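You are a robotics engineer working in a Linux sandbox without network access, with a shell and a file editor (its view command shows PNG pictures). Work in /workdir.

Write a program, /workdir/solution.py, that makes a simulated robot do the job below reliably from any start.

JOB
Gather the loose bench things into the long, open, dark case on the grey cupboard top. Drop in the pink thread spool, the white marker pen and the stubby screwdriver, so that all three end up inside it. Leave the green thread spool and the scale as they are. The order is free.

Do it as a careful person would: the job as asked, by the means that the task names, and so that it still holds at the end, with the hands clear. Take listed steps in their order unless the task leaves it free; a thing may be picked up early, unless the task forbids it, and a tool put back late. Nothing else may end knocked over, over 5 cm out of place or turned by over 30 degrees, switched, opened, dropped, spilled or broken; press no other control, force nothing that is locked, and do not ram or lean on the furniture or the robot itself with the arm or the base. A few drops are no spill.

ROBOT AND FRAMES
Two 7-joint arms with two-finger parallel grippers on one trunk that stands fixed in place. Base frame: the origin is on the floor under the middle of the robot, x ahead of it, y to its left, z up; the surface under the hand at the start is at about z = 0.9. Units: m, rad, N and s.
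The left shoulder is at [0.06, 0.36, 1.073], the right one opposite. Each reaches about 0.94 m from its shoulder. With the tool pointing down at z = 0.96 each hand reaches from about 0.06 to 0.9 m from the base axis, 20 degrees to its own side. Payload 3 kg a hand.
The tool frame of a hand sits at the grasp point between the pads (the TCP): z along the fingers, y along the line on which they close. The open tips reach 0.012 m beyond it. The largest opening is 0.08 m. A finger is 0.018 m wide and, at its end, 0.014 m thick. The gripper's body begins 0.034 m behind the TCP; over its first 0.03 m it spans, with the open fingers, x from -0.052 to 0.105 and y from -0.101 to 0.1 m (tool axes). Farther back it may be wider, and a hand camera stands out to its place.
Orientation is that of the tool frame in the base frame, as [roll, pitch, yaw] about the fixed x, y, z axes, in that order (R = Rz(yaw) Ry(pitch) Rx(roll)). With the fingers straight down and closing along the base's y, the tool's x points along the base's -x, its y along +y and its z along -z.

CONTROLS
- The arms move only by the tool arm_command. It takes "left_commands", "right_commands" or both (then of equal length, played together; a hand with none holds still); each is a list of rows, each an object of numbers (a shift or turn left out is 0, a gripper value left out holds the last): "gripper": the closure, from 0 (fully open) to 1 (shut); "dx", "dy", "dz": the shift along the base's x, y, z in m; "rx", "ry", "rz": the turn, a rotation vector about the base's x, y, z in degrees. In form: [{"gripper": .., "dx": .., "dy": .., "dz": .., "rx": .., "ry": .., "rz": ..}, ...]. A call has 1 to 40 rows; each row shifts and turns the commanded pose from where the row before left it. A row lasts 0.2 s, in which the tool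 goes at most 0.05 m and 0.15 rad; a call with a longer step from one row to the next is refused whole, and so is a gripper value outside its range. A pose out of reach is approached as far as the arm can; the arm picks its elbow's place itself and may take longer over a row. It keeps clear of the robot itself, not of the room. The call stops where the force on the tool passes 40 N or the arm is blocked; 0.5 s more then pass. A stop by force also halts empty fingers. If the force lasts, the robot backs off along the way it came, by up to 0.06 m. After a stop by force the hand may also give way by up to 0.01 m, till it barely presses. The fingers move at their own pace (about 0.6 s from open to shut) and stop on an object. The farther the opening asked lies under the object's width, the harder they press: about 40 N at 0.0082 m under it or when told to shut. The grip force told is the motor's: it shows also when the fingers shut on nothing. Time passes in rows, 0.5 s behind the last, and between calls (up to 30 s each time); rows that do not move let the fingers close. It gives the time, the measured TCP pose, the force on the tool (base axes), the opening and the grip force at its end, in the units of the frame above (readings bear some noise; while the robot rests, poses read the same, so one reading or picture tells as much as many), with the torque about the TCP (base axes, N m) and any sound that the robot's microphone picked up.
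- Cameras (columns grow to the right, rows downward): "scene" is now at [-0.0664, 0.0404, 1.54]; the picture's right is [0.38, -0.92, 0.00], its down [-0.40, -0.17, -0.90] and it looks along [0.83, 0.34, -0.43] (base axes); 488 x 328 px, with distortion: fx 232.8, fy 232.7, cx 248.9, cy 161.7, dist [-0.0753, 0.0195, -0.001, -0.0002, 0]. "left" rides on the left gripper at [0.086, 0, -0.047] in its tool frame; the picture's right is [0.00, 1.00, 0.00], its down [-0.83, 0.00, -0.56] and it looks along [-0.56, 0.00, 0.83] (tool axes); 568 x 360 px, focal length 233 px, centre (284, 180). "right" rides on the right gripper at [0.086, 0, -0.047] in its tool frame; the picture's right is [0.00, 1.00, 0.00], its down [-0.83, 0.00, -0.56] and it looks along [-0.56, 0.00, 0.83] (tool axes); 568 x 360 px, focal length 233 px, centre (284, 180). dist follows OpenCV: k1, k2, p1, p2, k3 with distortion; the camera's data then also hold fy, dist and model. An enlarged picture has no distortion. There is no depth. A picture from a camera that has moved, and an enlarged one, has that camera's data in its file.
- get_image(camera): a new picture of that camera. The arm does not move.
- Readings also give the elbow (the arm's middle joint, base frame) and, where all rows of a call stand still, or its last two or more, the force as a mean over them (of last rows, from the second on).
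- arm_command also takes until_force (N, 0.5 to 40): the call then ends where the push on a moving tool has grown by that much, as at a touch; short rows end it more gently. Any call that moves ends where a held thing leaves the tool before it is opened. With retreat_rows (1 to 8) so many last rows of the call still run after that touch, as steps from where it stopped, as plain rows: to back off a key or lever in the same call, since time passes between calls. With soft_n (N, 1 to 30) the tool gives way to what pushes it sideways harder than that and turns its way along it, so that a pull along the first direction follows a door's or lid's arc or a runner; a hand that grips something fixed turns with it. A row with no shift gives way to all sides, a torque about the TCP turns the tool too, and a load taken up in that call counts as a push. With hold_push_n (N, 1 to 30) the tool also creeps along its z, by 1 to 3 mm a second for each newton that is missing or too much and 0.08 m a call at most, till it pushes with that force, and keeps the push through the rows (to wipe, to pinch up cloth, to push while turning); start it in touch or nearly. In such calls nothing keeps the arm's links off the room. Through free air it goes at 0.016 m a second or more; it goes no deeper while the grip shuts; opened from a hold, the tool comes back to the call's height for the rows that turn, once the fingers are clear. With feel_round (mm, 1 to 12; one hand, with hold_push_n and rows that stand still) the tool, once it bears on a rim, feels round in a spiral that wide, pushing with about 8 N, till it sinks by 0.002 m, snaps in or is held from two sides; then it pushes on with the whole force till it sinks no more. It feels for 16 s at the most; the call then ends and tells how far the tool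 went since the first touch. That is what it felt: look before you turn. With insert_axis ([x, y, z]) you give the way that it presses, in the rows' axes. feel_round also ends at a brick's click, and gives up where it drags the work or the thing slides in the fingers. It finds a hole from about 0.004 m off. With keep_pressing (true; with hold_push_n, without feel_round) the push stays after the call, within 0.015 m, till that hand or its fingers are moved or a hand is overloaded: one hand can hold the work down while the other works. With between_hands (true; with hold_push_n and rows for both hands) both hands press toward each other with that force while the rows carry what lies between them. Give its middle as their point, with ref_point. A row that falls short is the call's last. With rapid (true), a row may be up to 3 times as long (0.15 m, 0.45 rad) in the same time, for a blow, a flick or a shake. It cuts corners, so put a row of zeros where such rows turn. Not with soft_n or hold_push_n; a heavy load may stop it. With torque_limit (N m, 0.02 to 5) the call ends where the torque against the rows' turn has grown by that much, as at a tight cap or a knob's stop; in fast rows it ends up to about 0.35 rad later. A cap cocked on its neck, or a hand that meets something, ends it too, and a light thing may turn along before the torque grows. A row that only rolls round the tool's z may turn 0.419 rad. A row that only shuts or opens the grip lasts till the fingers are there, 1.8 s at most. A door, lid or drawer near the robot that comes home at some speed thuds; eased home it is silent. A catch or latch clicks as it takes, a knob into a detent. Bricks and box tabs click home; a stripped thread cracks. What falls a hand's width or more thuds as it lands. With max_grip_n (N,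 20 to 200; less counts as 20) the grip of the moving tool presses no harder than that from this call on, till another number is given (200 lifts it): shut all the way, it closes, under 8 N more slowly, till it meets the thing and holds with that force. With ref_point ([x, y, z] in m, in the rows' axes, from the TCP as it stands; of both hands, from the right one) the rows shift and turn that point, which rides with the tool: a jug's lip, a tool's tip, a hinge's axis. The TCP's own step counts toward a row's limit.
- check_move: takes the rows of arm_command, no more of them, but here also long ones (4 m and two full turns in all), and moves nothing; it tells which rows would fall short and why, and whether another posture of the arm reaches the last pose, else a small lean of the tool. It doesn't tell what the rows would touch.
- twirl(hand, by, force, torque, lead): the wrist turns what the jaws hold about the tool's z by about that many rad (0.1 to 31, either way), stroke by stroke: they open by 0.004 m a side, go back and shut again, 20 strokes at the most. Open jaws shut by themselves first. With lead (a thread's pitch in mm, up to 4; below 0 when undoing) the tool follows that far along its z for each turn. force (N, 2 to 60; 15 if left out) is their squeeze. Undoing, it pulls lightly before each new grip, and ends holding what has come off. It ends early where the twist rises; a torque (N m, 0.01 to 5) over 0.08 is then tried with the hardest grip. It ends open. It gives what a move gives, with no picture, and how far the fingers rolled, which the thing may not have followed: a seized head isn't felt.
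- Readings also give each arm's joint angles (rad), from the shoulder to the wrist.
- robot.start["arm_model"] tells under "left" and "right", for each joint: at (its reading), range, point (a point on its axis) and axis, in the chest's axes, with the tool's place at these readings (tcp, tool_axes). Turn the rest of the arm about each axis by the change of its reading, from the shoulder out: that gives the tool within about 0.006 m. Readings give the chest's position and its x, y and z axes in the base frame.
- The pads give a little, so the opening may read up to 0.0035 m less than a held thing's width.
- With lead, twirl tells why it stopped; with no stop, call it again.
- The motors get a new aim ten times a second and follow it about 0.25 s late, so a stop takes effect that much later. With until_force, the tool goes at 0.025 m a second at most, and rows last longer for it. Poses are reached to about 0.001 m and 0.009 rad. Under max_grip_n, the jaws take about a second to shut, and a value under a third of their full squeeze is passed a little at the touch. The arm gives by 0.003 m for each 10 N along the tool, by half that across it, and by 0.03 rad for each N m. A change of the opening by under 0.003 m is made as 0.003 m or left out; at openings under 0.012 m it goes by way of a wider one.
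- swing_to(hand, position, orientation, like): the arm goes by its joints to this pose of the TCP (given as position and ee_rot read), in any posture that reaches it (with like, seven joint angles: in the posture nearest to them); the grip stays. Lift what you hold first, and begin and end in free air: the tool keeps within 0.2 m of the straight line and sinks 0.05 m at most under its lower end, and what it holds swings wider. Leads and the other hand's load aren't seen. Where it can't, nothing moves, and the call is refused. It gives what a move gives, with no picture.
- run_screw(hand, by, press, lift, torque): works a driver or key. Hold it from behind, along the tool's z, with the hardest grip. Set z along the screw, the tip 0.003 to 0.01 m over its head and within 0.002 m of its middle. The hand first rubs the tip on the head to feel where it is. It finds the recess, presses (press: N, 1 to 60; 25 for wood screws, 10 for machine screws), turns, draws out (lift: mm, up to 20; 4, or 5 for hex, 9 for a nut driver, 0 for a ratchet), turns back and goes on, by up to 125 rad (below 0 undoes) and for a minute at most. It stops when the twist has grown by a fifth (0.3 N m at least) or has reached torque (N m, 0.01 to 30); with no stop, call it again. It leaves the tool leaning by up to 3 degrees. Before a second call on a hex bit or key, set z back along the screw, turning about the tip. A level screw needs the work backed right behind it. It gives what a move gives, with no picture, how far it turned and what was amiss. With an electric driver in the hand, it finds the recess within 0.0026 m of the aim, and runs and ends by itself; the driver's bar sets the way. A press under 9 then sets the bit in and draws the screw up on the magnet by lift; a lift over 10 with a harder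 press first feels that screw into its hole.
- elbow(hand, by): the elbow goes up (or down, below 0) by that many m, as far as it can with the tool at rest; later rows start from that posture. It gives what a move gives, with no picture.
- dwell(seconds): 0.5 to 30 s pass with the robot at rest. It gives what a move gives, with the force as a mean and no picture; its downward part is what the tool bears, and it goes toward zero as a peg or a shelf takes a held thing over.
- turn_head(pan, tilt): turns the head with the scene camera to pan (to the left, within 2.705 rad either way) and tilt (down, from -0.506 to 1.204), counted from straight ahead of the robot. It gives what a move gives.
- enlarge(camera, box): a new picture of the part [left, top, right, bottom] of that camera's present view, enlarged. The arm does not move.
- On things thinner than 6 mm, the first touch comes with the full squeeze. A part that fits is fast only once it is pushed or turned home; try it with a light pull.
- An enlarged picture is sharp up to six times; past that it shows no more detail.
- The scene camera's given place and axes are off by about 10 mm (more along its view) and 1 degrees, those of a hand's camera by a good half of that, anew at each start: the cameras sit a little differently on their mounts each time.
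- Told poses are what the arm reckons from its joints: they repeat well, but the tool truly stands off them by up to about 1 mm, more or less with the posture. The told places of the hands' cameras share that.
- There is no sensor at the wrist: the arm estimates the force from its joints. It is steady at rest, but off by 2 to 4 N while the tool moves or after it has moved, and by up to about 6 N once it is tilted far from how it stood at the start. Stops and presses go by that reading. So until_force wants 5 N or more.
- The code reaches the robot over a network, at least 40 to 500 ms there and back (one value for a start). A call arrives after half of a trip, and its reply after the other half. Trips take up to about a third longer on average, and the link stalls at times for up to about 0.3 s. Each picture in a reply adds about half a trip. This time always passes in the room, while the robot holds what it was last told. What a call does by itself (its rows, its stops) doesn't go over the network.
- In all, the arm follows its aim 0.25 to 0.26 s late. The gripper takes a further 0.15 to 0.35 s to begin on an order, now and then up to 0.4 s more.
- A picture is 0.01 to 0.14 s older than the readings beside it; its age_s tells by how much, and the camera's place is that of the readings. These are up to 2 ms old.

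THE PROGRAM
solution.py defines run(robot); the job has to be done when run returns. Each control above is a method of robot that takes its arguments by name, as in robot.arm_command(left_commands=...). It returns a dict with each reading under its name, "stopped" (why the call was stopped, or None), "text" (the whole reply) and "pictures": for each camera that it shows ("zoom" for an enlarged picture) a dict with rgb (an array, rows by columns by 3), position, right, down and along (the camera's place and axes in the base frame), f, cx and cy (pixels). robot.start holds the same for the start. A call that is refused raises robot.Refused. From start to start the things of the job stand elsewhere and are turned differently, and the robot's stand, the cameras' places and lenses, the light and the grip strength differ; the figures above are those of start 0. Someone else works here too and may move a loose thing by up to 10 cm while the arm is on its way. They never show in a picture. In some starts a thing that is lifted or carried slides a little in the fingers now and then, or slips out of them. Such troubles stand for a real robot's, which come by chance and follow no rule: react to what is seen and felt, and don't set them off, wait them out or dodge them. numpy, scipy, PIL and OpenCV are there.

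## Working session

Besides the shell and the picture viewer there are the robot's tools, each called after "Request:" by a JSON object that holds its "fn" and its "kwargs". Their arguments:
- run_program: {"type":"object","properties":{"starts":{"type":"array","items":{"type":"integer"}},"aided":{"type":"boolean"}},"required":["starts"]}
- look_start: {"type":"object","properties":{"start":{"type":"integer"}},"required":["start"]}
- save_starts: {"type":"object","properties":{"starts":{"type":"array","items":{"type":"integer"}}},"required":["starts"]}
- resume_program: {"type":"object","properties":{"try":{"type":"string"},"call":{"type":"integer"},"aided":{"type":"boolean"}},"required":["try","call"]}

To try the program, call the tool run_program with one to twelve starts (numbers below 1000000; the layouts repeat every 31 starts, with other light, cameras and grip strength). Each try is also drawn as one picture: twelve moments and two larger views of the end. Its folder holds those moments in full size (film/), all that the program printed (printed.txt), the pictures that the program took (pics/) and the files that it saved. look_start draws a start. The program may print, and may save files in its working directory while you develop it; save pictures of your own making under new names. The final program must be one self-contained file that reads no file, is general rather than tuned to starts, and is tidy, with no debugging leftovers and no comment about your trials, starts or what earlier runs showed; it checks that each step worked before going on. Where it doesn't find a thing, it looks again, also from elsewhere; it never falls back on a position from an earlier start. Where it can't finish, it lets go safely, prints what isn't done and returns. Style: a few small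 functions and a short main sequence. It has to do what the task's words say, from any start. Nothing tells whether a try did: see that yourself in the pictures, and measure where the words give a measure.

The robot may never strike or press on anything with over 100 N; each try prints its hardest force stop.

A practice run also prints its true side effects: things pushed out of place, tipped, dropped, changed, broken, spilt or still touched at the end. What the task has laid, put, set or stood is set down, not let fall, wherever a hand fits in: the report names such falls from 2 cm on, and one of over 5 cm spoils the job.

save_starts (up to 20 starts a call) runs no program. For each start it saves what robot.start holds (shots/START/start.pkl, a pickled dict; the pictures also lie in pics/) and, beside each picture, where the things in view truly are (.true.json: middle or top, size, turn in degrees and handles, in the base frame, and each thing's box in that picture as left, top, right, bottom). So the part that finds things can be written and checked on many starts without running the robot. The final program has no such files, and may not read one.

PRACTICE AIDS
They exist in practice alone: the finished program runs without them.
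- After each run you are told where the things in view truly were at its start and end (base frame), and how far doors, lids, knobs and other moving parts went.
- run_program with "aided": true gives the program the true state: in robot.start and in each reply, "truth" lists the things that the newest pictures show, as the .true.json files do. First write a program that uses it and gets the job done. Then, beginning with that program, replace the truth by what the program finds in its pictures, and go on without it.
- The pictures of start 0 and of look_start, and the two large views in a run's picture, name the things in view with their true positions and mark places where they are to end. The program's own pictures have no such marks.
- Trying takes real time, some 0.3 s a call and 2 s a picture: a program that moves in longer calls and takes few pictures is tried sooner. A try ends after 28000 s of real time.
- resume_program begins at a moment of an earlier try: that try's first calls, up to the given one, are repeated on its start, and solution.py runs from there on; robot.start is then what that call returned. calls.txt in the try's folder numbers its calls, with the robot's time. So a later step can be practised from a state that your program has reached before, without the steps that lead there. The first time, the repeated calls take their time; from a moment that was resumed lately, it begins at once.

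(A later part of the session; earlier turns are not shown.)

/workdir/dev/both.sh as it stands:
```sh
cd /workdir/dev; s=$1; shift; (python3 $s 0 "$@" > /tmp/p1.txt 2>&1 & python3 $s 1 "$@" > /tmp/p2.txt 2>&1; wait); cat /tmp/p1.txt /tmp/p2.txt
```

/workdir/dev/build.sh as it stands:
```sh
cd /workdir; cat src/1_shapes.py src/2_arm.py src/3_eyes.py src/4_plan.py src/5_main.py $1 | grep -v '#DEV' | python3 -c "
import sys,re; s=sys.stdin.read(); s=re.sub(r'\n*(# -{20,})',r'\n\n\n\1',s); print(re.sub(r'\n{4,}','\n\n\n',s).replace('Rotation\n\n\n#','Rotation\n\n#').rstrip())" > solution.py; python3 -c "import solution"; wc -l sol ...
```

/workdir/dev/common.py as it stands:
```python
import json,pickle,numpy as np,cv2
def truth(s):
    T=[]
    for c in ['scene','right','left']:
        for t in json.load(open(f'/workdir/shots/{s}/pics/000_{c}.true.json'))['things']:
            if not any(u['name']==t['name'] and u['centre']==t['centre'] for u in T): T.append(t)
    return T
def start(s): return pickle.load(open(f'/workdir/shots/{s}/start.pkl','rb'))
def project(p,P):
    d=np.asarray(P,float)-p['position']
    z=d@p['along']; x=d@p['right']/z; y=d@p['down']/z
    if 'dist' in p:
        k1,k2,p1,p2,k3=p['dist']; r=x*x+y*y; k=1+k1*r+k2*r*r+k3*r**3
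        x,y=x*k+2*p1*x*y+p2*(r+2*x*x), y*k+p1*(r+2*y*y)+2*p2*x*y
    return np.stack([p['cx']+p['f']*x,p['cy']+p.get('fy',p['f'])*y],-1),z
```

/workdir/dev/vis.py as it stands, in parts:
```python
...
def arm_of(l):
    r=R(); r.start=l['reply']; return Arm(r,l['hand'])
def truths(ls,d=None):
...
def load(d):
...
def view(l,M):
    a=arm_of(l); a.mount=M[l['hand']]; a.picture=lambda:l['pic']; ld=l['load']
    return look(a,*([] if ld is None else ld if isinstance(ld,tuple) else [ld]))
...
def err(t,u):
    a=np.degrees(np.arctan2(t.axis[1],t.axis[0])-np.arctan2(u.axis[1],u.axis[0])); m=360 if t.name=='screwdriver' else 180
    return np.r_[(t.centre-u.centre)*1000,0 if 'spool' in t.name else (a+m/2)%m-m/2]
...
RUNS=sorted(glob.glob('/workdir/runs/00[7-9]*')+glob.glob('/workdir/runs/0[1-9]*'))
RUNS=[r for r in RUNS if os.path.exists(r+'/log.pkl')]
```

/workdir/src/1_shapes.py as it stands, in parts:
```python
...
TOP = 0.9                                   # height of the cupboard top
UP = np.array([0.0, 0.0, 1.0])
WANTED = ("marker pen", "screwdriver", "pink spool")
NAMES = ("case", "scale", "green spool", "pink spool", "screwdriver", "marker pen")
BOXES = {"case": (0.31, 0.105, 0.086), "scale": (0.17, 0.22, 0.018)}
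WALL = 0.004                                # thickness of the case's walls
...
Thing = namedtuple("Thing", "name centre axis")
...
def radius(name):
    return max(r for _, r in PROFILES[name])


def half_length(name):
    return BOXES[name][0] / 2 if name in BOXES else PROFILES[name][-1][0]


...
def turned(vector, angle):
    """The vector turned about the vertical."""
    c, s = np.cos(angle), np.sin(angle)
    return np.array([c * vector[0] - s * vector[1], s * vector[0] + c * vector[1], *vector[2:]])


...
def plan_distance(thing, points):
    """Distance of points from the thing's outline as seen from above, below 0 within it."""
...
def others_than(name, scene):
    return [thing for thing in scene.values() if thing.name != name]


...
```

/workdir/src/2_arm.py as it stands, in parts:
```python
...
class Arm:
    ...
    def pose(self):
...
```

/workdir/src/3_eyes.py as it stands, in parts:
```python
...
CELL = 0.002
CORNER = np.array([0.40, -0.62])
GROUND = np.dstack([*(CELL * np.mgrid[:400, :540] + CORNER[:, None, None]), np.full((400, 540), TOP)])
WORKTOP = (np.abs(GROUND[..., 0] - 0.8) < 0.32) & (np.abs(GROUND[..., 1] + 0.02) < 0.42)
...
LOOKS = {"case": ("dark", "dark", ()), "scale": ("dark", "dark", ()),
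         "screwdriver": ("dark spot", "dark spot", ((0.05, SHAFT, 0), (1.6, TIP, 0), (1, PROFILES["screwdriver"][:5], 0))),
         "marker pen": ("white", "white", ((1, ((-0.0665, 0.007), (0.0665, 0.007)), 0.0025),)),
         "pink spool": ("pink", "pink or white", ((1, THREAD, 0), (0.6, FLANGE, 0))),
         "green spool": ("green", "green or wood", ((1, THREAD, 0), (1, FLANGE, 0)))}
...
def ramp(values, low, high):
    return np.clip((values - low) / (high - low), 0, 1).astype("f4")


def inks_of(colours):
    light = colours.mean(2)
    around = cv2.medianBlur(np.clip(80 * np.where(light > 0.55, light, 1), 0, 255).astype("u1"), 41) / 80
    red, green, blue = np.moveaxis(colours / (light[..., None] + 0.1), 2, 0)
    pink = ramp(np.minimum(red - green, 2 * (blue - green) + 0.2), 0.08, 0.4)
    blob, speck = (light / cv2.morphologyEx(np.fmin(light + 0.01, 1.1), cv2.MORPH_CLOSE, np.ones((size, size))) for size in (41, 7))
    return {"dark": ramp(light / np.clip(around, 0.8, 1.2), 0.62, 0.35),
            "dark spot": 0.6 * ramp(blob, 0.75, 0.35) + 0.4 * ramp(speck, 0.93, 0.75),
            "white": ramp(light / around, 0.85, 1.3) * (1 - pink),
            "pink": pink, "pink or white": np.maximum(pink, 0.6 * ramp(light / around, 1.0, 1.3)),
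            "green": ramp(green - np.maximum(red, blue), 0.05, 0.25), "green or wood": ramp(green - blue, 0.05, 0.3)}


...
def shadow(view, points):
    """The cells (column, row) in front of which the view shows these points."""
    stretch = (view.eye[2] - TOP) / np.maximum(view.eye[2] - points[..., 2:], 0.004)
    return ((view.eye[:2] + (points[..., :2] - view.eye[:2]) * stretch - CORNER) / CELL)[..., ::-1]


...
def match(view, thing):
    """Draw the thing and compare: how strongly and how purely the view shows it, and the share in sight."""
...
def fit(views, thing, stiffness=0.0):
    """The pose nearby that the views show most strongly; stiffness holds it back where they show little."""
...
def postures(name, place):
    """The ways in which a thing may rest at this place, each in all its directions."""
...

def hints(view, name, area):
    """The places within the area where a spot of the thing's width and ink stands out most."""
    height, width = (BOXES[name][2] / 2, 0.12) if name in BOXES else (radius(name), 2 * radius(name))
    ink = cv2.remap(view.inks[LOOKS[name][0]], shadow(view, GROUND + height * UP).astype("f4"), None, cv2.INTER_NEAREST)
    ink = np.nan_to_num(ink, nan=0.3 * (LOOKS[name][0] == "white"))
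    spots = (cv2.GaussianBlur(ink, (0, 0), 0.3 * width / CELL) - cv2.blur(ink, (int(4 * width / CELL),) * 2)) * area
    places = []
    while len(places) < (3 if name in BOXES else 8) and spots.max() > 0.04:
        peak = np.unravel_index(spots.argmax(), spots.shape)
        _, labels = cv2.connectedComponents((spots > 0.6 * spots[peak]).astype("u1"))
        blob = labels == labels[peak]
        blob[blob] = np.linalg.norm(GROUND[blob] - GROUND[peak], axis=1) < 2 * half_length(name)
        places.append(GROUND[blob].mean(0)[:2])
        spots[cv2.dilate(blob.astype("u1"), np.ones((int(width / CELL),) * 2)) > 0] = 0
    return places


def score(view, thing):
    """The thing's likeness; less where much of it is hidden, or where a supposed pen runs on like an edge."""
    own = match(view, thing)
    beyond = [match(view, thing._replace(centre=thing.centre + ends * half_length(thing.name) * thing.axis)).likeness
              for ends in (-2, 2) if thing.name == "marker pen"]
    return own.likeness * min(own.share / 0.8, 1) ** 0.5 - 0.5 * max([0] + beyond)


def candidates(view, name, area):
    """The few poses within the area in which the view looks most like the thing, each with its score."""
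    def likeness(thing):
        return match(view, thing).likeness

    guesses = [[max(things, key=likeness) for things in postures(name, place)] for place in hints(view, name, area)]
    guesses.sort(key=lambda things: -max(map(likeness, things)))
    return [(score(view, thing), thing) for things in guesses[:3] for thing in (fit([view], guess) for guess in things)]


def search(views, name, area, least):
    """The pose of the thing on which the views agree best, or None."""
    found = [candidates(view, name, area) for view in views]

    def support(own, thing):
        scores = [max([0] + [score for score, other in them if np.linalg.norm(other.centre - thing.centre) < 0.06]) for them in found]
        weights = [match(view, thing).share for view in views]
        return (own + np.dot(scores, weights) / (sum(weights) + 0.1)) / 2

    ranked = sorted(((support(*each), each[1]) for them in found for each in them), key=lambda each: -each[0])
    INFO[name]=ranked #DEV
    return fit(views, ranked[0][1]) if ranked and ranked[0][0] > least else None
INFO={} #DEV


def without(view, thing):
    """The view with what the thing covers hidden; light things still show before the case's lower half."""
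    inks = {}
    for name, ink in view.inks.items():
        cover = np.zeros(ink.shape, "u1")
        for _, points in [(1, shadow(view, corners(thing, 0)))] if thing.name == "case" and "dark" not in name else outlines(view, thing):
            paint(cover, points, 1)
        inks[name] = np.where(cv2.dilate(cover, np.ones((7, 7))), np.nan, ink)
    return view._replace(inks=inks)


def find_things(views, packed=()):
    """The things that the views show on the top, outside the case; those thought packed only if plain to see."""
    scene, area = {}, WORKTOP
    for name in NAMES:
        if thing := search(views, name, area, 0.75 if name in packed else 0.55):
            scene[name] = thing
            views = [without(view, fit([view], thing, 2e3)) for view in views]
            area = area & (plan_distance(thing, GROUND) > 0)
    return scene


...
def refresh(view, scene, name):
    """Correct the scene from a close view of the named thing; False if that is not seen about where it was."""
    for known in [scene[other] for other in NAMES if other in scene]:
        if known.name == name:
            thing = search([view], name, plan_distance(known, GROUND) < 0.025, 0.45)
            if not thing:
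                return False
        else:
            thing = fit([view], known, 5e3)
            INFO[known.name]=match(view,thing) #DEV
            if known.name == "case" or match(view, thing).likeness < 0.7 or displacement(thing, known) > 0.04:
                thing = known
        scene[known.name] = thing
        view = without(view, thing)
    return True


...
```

View /workdir/dev/s0.png

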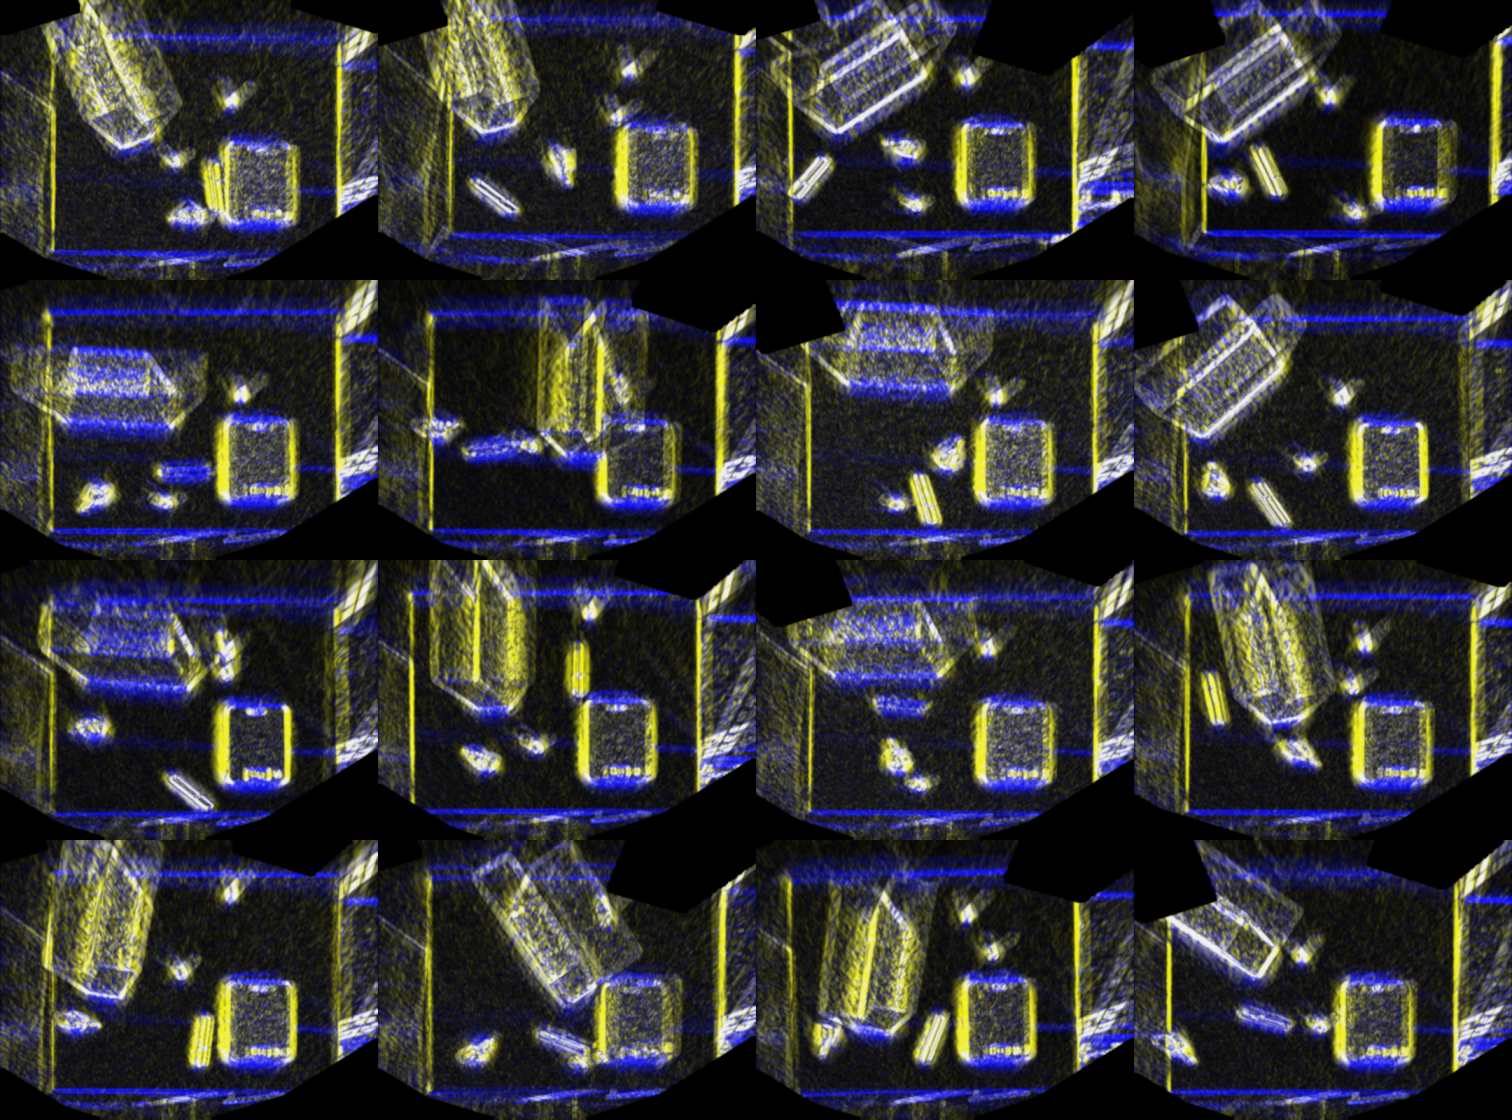

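```bash
cd /workdir/dev; cat > t_top.py <<'E'
from vis import *
def find_top(views):
    shades = [np.log(cv2.GaussianBlur(view.colours, (0, 0), 1.5) + 0.1) for view in views]
    out=[]
    for axis, size in enumerate((0.63,0.82)):
        steps = np.nan_to_num([np.abs(np.gradient(shade, axis=axis)).max(2) for shade in shades]).clip(0, 0.012)
        profile = steps.min(0).mean(1 - axis)
        cells = round(size / CELL)
        both = profile[:-cells] + profile[cells:]
        k=both.argmax(); far=np.abs(np.arange(len(both))-k)>9
        out+=[CORNER[axis]+k*CELL,both[far].max()/both[k]]
    return out
for d in RUNS[int(sys.argv[1])::2]:
    L,M=load(d); T=truths(L[:2],d) if int(d.split('start')[-1])%31 in list(range(14))+[17,27] else {}
    sc=[t['centre'] for l in L for t in l['truth'] if t['name']=='kitchen scale']
    R=[find_top([view(k,M) for k in L[i-1:i+1]]) for i,l in enumerate(L) if l['hand']=='right' and i and L[i-1]['hand']=='left' and arm_of(l).pose[2]>1.33 and arm_of(L[i-1]).pose[2]>1.33][:4]
    R=np.array(R); print(d[-8:],(R[:,0]-sc[0][0]+.67).round(3).tolist(),'%.2f'%R[:,1].max(),(R[:,2]-sc[0][1]-.28).round(3).tolist(),'%.2f'%R[:,3].max())
E
sed -i "s/^    if d: S.update(.*/    if d: S.update(fixed_of(d))/" vis.py; cat >> vis.py <<'E'
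from functools import lru_cache
@lru_cache(None)
def fixed_of(d):
    L=pickle.load(open(d+'/log.pkl','rb')); return {n:t for n,t in truths(L).items() if n in('scale','green spool')}
E
sh both.sh t_top.py
```

```text
_start17 [0.464, 0.464, 0.464, 0.462] 0.78 [-0.51, -0.51, -0.51, -0.51] 0.51
7_start4 [0.468, 0.468, 0.468, 0.468] 0.77 [-0.518, -0.518, -0.52, -0.518] 0.56
_start31 [0.472, 0.472, 0.472, 0.472] 0.62 [-0.508, -0.508, -0.508, -0.508] 0.53
_start33 [0.48, 0.478, 0.478, 0.48] 0.61 [-0.516, -0.516, -0.516, -0.516] 0.72
_start36 [0.476, 0.48, 0.48, 0.48] 0.58 [-0.506, -0.506, -0.506, -0.506] 0.51
_start39 [0.476, 0.476, 0.476, 0.476] 0.69 [-0.512, -0.512, -0.512, -0.516] 0.52
_start41 [0.474, 0.474, 0.474, 0.474] 0.73 [-0.514, -0.512, -0.514, -0.514] 0.51
_start43 [0.468, 0.468, 0.468, 0.468] 0.63 [-0.506, -0.506, -0.506, -0.506] 0.95
_start45 [0.47, 0.47, 0.47, 0.47] 0.98 [-0.51, -0.51, -0.508, -0.508] 0.60
_start47 [0.48, 0.48, 0.48, 0.48] 0.64 [-0.508, -0.508, -0.506, -0.508] 0.50
_start50 [0.464, 0.464, 0.466, 0.464] 0.81 [-0.516, -0.516, -0.516, -0.516] 0.49
_start52 [0.47, 0.472, 0.47, 0.47] 0.57 [-0.516, -0.516, -0.516, -0.514] 0.47
_start54 [0.476, 0.476, 0.476, 0.476] 0.64 [-0.51, -0.51, -0.51, -0.51] 0.77
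_start56 [0.464, 0.464, 0.464, 0.464] 0.71 [-0.512, -0.512, -0.512, -0.512] 0.69
_start59 [0.474, 0.474, 0.474, 0.474] 0.56 [-0.512, -0.512, -0.512, -0.512] 0.52
_start61 [0.476, 0.474, 0.474, 0.472] 0.66 [-0.514, -0.514, -0.514, -0.514] 0.48
_start27 [0.476, 0.476, 0.476, 0.476] 0.72 [-0.518, -0.518, -0.518, -0.516] 0.55
7_start7 [0.472, 0.472, 0.472, 0.472] 0.66 [-0.522, -0.522, -0.522, -0.522] 0.59
_start32 [0.478, 0.478, 0.478, 0.478] 0.80 [-0.52, -0.52, -0.52, -0.52] 0.86
_start34 [0.47, 0.47, 0.47, 0.47] 0.62 [-0.514, -0.516, -0.516, -0.514] 0.71
_start37 [0.476, 0.476, 0.476, 0.476] 0.80 [-0.508, -0.508, -0.51, -0.508] 0.56
_start40 [0.476, 0.478, 0.476, 0.476] 0.64 [-0.516, -0.516, -0.516, -0.516] 0.62
_start42 [0.478, 0.478, 0.478, 0.478] 0.75 [-0.516, -0.516, -0.516, -0.516] 0.46
_start44 [0.484, 0.484, 0.484, 0.484] 0.70 [-0.516, -0.518, -0.516, -0.518] 0.53
_start46 [0.476, 0.476, 0.474, 0.476] 0.66 [-0.51, -0.51, -0.508, -0.508] 0.57
_start49 [0.47, 0.47, 0.47, 0.47] 0.77 [-0.51, -0.51, -0.508, -0.508] 0.45
_start51 [0.474, 0.48, 0.474, 0.48] 0.78 [-0.506, -0.506, -0.506, -0.506] 0.73
_start53 [0.47, 0.466, 0.478, 0.478] 0.85 [-0.512, -0.512, -0.512, -0.51] 0.77
_start55 [0.474, 0.474, 0.474, 0.474] 0.58 [-0.512, -0.512, -0.51, -0.51] 0.50
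_start57 [0.476, 0.448, 0.476, 0.476] 0.98 [-0.514, -0.514, -0.514, -0.514] 0.58
_start60 [0.468, 0.472, 0.468, 0.47] 0.66 [-0.506, -0.504, -0.506, -0.506] 0.65
```

```bash
cd /workdir; python3 - <<'E'
p='src/3_eyes.py'; s=open(p).read()
i=s.index('def hints('); j=s.index('def score(')
s=s[:i]+'''def strokes(length):
    """Filters that take the mean along a line of this length, one for each direction."""
    offsets = CELL * (np.mgrid[:71, :71] - 35)
    for angle in np.radians(np.arange(0, 180, 10)):
        along, across = np.abs(turned(offsets, angle))
        line = (along < length / 2) * np.maximum(1 - across / CELL, 0)
        yield line / line.sum()


def hints(view, name, area):
    """The places within the area where a spot of the thing's shape and ink stands out most."""
    height, width = (BOXES[name][2] / 2, 0.12) if name in BOXES else (radius(name), 2 * radius(name))
    ink = cv2.remap(view.inks[LOOKS[name][0]], shadow(view, GROUND + height * UP).astype("f4"), None, cv2.INTER_NEAREST)
    ink = np.nan_to_num(ink, nan=OPT['nan'] * (LOOKS[name][0] == "white"))
    spots = cv2.GaussianBlur(ink, (0, 0), 0.3 * width / CELL) - cv2.blur(ink, (int(4 * width / CELL),) * 2)
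    if name == "marker pen":
        spots = np.max([cv2.filter2D(spots, -1, line) for line in strokes(2 * half_length(name))], axis=0)
    spots, places = spots * area, []
    while len(places) < (3 if name in BOXES else 6) and spots.max() > 0.03:
        peak = np.unravel_index(spots.argmax(), spots.shape)
        _, labels = cv2.connectedComponents((spots > (0.9 if name == "marker pen" else 0.6) * spots[peak]).astype("u1"))
        blob = labels == labels[peak]
        blob[blob] = np.linalg.norm(GROUND[blob] - GROUND[peak], axis=1) < 2 * half_length(name)
        places.append(GROUND[blob].mean(0)[:2])
        spots[cv2.dilate(blob.astype("u1"), np.ones((int(max(width, half_length(name)) / CELL),) * 2)) > 0] = 0
    return places


'''+s[j:]
i=s.index('def candidates('); j=s.index('def without(')
s=s[:i]+'''def candidates(view, name, area):
    """The few poses within the area in which the view looks most like the thing."""
    def likeness(thing):
        return match(view, thing).likeness

    guesses = [[max(things, key=likeness) for things in postures(name, place)] for place in hints(view, name, area)]
    guesses.sort(key=lambda things: -max(score(view, thing) for thing in things))
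    return [thing for things in guesses[:2] for thing in things]


def search(views, name, area, least, known=()):
    """The pose of the thing on which the views agree best, or None if its score stays under least."""
    def support(own, thing):
        shares = np.array([match(view, thing).share for view in views])
        scores = [score(view, fit([view], thing, 2e3)) if share > 0.1 else 0 for view, share in zip(views, shares)]
        return (own + shares @ scores / (shares.sum() + 0.1)) / 2

    fits = [(view, fit([view], guess)) for view in views for guess in (*candidates(view, name, area), *known)]
    best = sorted(((score(view, thing), thing) for view, thing in fits), key=lambda each: -each[0])[:5]
    ranked = sorted(((support(*each), each[1]) for each in best), key=lambda each: -each[0])
    INFO[name]=ranked #DEV
    return fit(views, ranked[0][1]) if ranked and ranked[0][0] > least else None
INFO={} #DEV
OPT=dict(nan=0.3,mask=1,white=0) #DEV


def find_top(views):
    """The cupboard top: the rectangle of its size along whose sides all the views show edges."""
    shades = [np.log(cv2.GaussianBlur(view.colours, (0, 0), 1.5) + 0.1) for view in views]
    middle = []
    for axis, size in enumerate(BOXES["top"][:2]):
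        steps = np.nan_to_num([np.abs(np.gradient(shade, axis=axis)).max(2) for shade in shades]).clip(0, 0.012)
        edges, apart = steps.min(0).mean(1 - axis), round(size / CELL)
        middle.append(CORNER[axis] + CELL * (edges[:-apart] + edges[apart:]).argmax() + size / 2)
    return Thing("top", np.r_[middle, TOP], np.array([1.0, 0, 0]))


def within(view, top):
    """The view without the room beyond the top's edges; the case, being tall, still shows there."""
    beyond = (plan_distance(top, GROUND) > 0) & bool(OPT['mask'])
    return view._replace(inks={name: np.where(beyond & (name != "dark"), np.nan, ink) for name, ink in view.inks.items()})


'''+s[j:]
s=s.replace('''    scene, area = {}, WORKTOP
''','''    scene = {"top": find_top(views[:2])}
    views, area = [within(view, scene["top"]) for view in views], plan_distance(scene["top"], GROUND) < 0.01
''')
s=s.replace('''    for known in [scene[other] for other in NAMES if other in scene]:
''','''    view = within(view, scene["top"])
    for known in [scene[other] for other in NAMES if other in scene]:
''').replace('< 0.025, 0.45)','< 0.025, 0.45, [known])')
s=s.replace('''            "white": ramp(light / around, 0.85, 1.3) * (1 - pink),''','''            "white": [ramp(light / around, 0.85, 1.3), ramp(ridge, 1.05, 1.45), (ramp(light / around, 0.85, 1.3) + ramp(ridge, 1.05, 1.45)) / 2, ramp(light / local, 0.9, 1.3)][OPT['white']] * (1 - pink),''')
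s=s.replace('''    return {"dark": ramp''','''    ridge = light / np.maximum(cv2.morphologyEx(np.fmin(light, 3), cv2.MORPH_OPEN, cv2.getStructuringElement(cv2.MORPH_ELLIPSE, (19, 19))), 0.55)
    plain = (light > 0.5).astype("f4")
    local = (cv2.GaussianBlur(np.nan_to_num(light) * plain, (0, 0), 9) + 0.01) / (cv2.GaussianBlur(plain, (0, 0), 9) + 0.01)
    return {"dark": ramp''')
open(p,'w').write(s)
p='src/1_shapes.py'; s=open(p).read()
s=s.replace('BOXES = {"case"','BOXES = {"top": (0.63, 0.82, 0.0), "case"').replace('if thing.name != name]','if thing.name not in (name, "top")]')
open(p,'w').write(s)
E
cd dev; cat >> vis.py <<'E'
def is_home(l): return abs(arm_of(l).pose[2]-1.36)<0.01 and abs(arm_of(l).pose[0]-0.48)<0.01
def surveys(L):
    for i,l in enumerate(L):
        if l['hand']=='right' and is_home(l) and is_home(L[i-1]):
            j=i+1
            while j<len(L) and L[j]['by']=='survey' and not is_home(L[j]): j+=1
            yield list(range(i-1,j))
def truth_at(L,i,d):
    T=truths(L[:i+1],d); return T
def outside(T): return {n:t for n,t in T.items() if n not in WANTED or plan_distance(T['case'],t.centre)>0}
E
cat > t_white.py <<'E'
from vis import *
import vis
n='marker pen'; R={}; np.set_printoptions(precision=2)
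for d in RUNS[int(sys.argv[1])::2]:
    L,M=load(d); seen=[]; G=list(surveys(L))
    for idx in G:
        T=outside(truths([L[i] for i in idx],d)); key=T[n].centre if n in T else np.zeros(3)
        if any(np.linalg.norm(key-k)<0.01 for k in seen): continue
        seen.append(key); top=find_top([view(L[i],M) for i in idx[:2]])
        hov=[i for i in range(idx[-1]+1,min(idx[-1]+4,len(L))) if L[i]['by']=='approach' and n in T and np.linalg.norm((T[n].centre-arm_of(L[i]).pose[:3])[:2])<0.06]
        for w in range(4):
            OPT['white']=w; OPT['nan']=[0.3,0,0.15,0.25][w]
            for i in idx[:3]+hov:
                v=within(view(L[i],M),top)
                for m in NAMES[:-1]:
                    if m in T: v=without(v,T[m])
                kind='hover' if i in hov else 'home' if i in idx[:2] else 'peek'
                r=R.setdefault((kind,w),([],[],[]))
                if n in T and match(v,T[n]).share>0.7: u=fit([v],T[n]); r[0].append(score(v,u)); e=err(u,T[n]); r[2].append(((e[:3]@T[n].axis),e[:3]@turned(T[n].axis,np.pi/2),e[3]))
                if kind!='hover' and n not in T: r[1].append(max([0]+[score(v,fit([v],c)) for c in candidates(v,n,plan_distance(top,GROUND)<0.01)]))
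pickle.dump(R,open(f'/tmp/w{sys.argv[1]}.pkl','wb'))
E
cat > t_white2.py <<'E'
import pickle,numpy as np; np.set_printoptions(precision=2,suppress=True,linewidth=200)
A,B=[pickle.load(open(f'/tmp/w{i}.pkl','rb')) for i in (0,1)]
for k in sorted(A): t,f,e=[a+b for a,b in zip(A[k],B[k])]; print(k,len(t),'true',np.sort(t)[:5],'med %.2f'%np.median(t),'false',np.sort(f)[-4:],'err sd',np.std(e,0),np.abs(e).max(0))
E
time sh both.sh t_white.py; python3 t_white2.py
```

```text
('home', 0) 89 true [0.53 0.61 0.61 0.62 0.67] med 0.88 false [0.5  0.51 0.51 0.52] err sd [4.37 5.97 0.81] [11.56 18.84  2.1 ]
('home', 1) 89 true [0.35 0.56 0.62 0.64 0.66] med 0.93 false [0.44 0.45 0.48 0.58] err sd [4.47 6.08 0.88] [13.55 19.11  3.3 ]
('home', 2) 89 true [0.53 0.67 0.67 0.67 0.69] med 0.93 false [0.44 0.5  0.51 0.55] err sd [4.46 6.02 0.71] [13.  19.5  1.7]
('home', 3) 89 true [0.54 0.54 0.62 0.68 0.68] med 0.89 false [0.54 0.54 0.58 0.61] err sd [4.27 6.04 0.79] [ 9.86 19.98  1.85]
('hover', 0) 30 true [0.61 0.7  0.7  0.71 0.72] med 0.79 false [] err sd [2.07 2.82 0.62] [ 8.88 10.42  1.84]
('hover', 1) 30 true [0.74 0.8  0.83 0.86 0.86] med 0.91 false [] err sd [2.15 2.74 0.74] [ 9.14 10.27  2.13]
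('hover', 2) 30 true [0.74 0.75 0.76 0.82 0.82] med 0.87 false [] err sd [2.15 2.69 0.68] [9.07 9.88 1.73]
('hover', 3) 30 true [0.65 0.66 0.72 0.72 0.75] med 0.80 false [] err sd [1.86 2.94 0.72] [ 6.36 10.38  1.54]
('peek', 0) 17 true [0.23 0.43 0.48 0.48 0.52] med 0.58 false [0.57 0.65 0.69 0.7 ] err sd [5.   4.7  1.35] [16.25 10.69  3.7 ]
('peek', 1) 17 true [0.35 0.4  0.51 0.63 0.63] med 0.74 false [0.48 0.51 0.59 0.59] err sd [5.37 4.23 2.19] [15.81 10.89  5.68]
('peek', 2) 17 true [0.32 0.44 0.54 0.56 0.62] med 0.69 false [0.59 0.64 0.64 0.65] err sd [4.92 4.44 1.03] [16.44  8.9   2.29]
('peek', 3) 17 true [0.33 0.47 0.53 0.57 0.59] med 0.63 false [0.61 0.61 0.66 0.73] err sd [4.78 4.18 1.06] [15.83  8.63  2.22]
real	3m9.594s
user	6m4.092s
sys	0m3.078s
```

```bash
cd /workdir/dev; cat > t_white3.py <<'E'
from vis import *
n='marker pen'; OPT['white']=1; OPT['nan']=0; C=[]
def crop(v,t,txt):
    c=shadow(v,t.centre); a=t.axis[1::-1]; b=np.array([-a[1],a[0]]); A=np.c_[a/1.5,b/1.5,c-a*80-b*40]
    ims=[np.clip(np.nan_to_num(v.colours[...,::-1])*140,0,255).astype('u1'),np.dstack([np.nan_to_num(v.inks['white'],nan=.3)*255]*2+[np.nan_to_num(v.inks['white'])*255]).astype('u1')]
    im=np.hstack([cv2.warpAffine(k,A,(240,120),flags=cv2.WARP_INVERSE_MAP|cv2.INTER_LINEAR) for k in ims]); cv2.putText(im,txt,(2,12),0,.45,(0,255,255)); return im
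for d in RUNS[int(sys.argv[1])::2]:
    L,M=load(d); seen=[]
    for idx in surveys(L):
        T=outside(truths([L[i] for i in idx],d)); key=T[n].centre if n in T else np.zeros(3)
        if any(np.linalg.norm(key-k)<0.01 for k in seen): continue
        seen.append(key); top=find_top([view(L[i],M) for i in idx[:2]])
        for i in idx[:3]:
            v=within(view(L[i],M),top)
            for m in NAMES[:-1]:
                if m in T: v=without(v,T[m])
            if n in T and match(v,T[n]).share>0.7:
                u=fit([v],T[n]); s=score(v,u)
                if s<0.68: C.append(crop(v,u,'%s %d true %.2f %.2f'%(d[-2:],i,s,match(v,u).likeness)))
            if n not in T:
                for c in candidates(v,n,plan_distance(top,GROUND)<0.01):
                    u=fit([v],c); s=score(v,u)
                    if s>0.45: C.append(crop(v,u,'%s %d FALSE %.2f'%(d[-2:],i,s)))
pickle.dump(C,open(f'/tmp/w{sys.argv[1]}.pkl','wb'))
E
sh both.sh t_white3.py; python3 - <<'E'
import pickle,numpy as np,cv2
V=sum([pickle.load(open(f'/tmp/w{i}.pkl','rb')) for i in (0,1)],[])
while len(V)%3: V.append(V[0]*0)
cv2.imwrite('a.png',np.vstack([np.hstack(V[i:i+3]) for i in range(0,len(V),3)]))
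E
```

```text
(no output)
```

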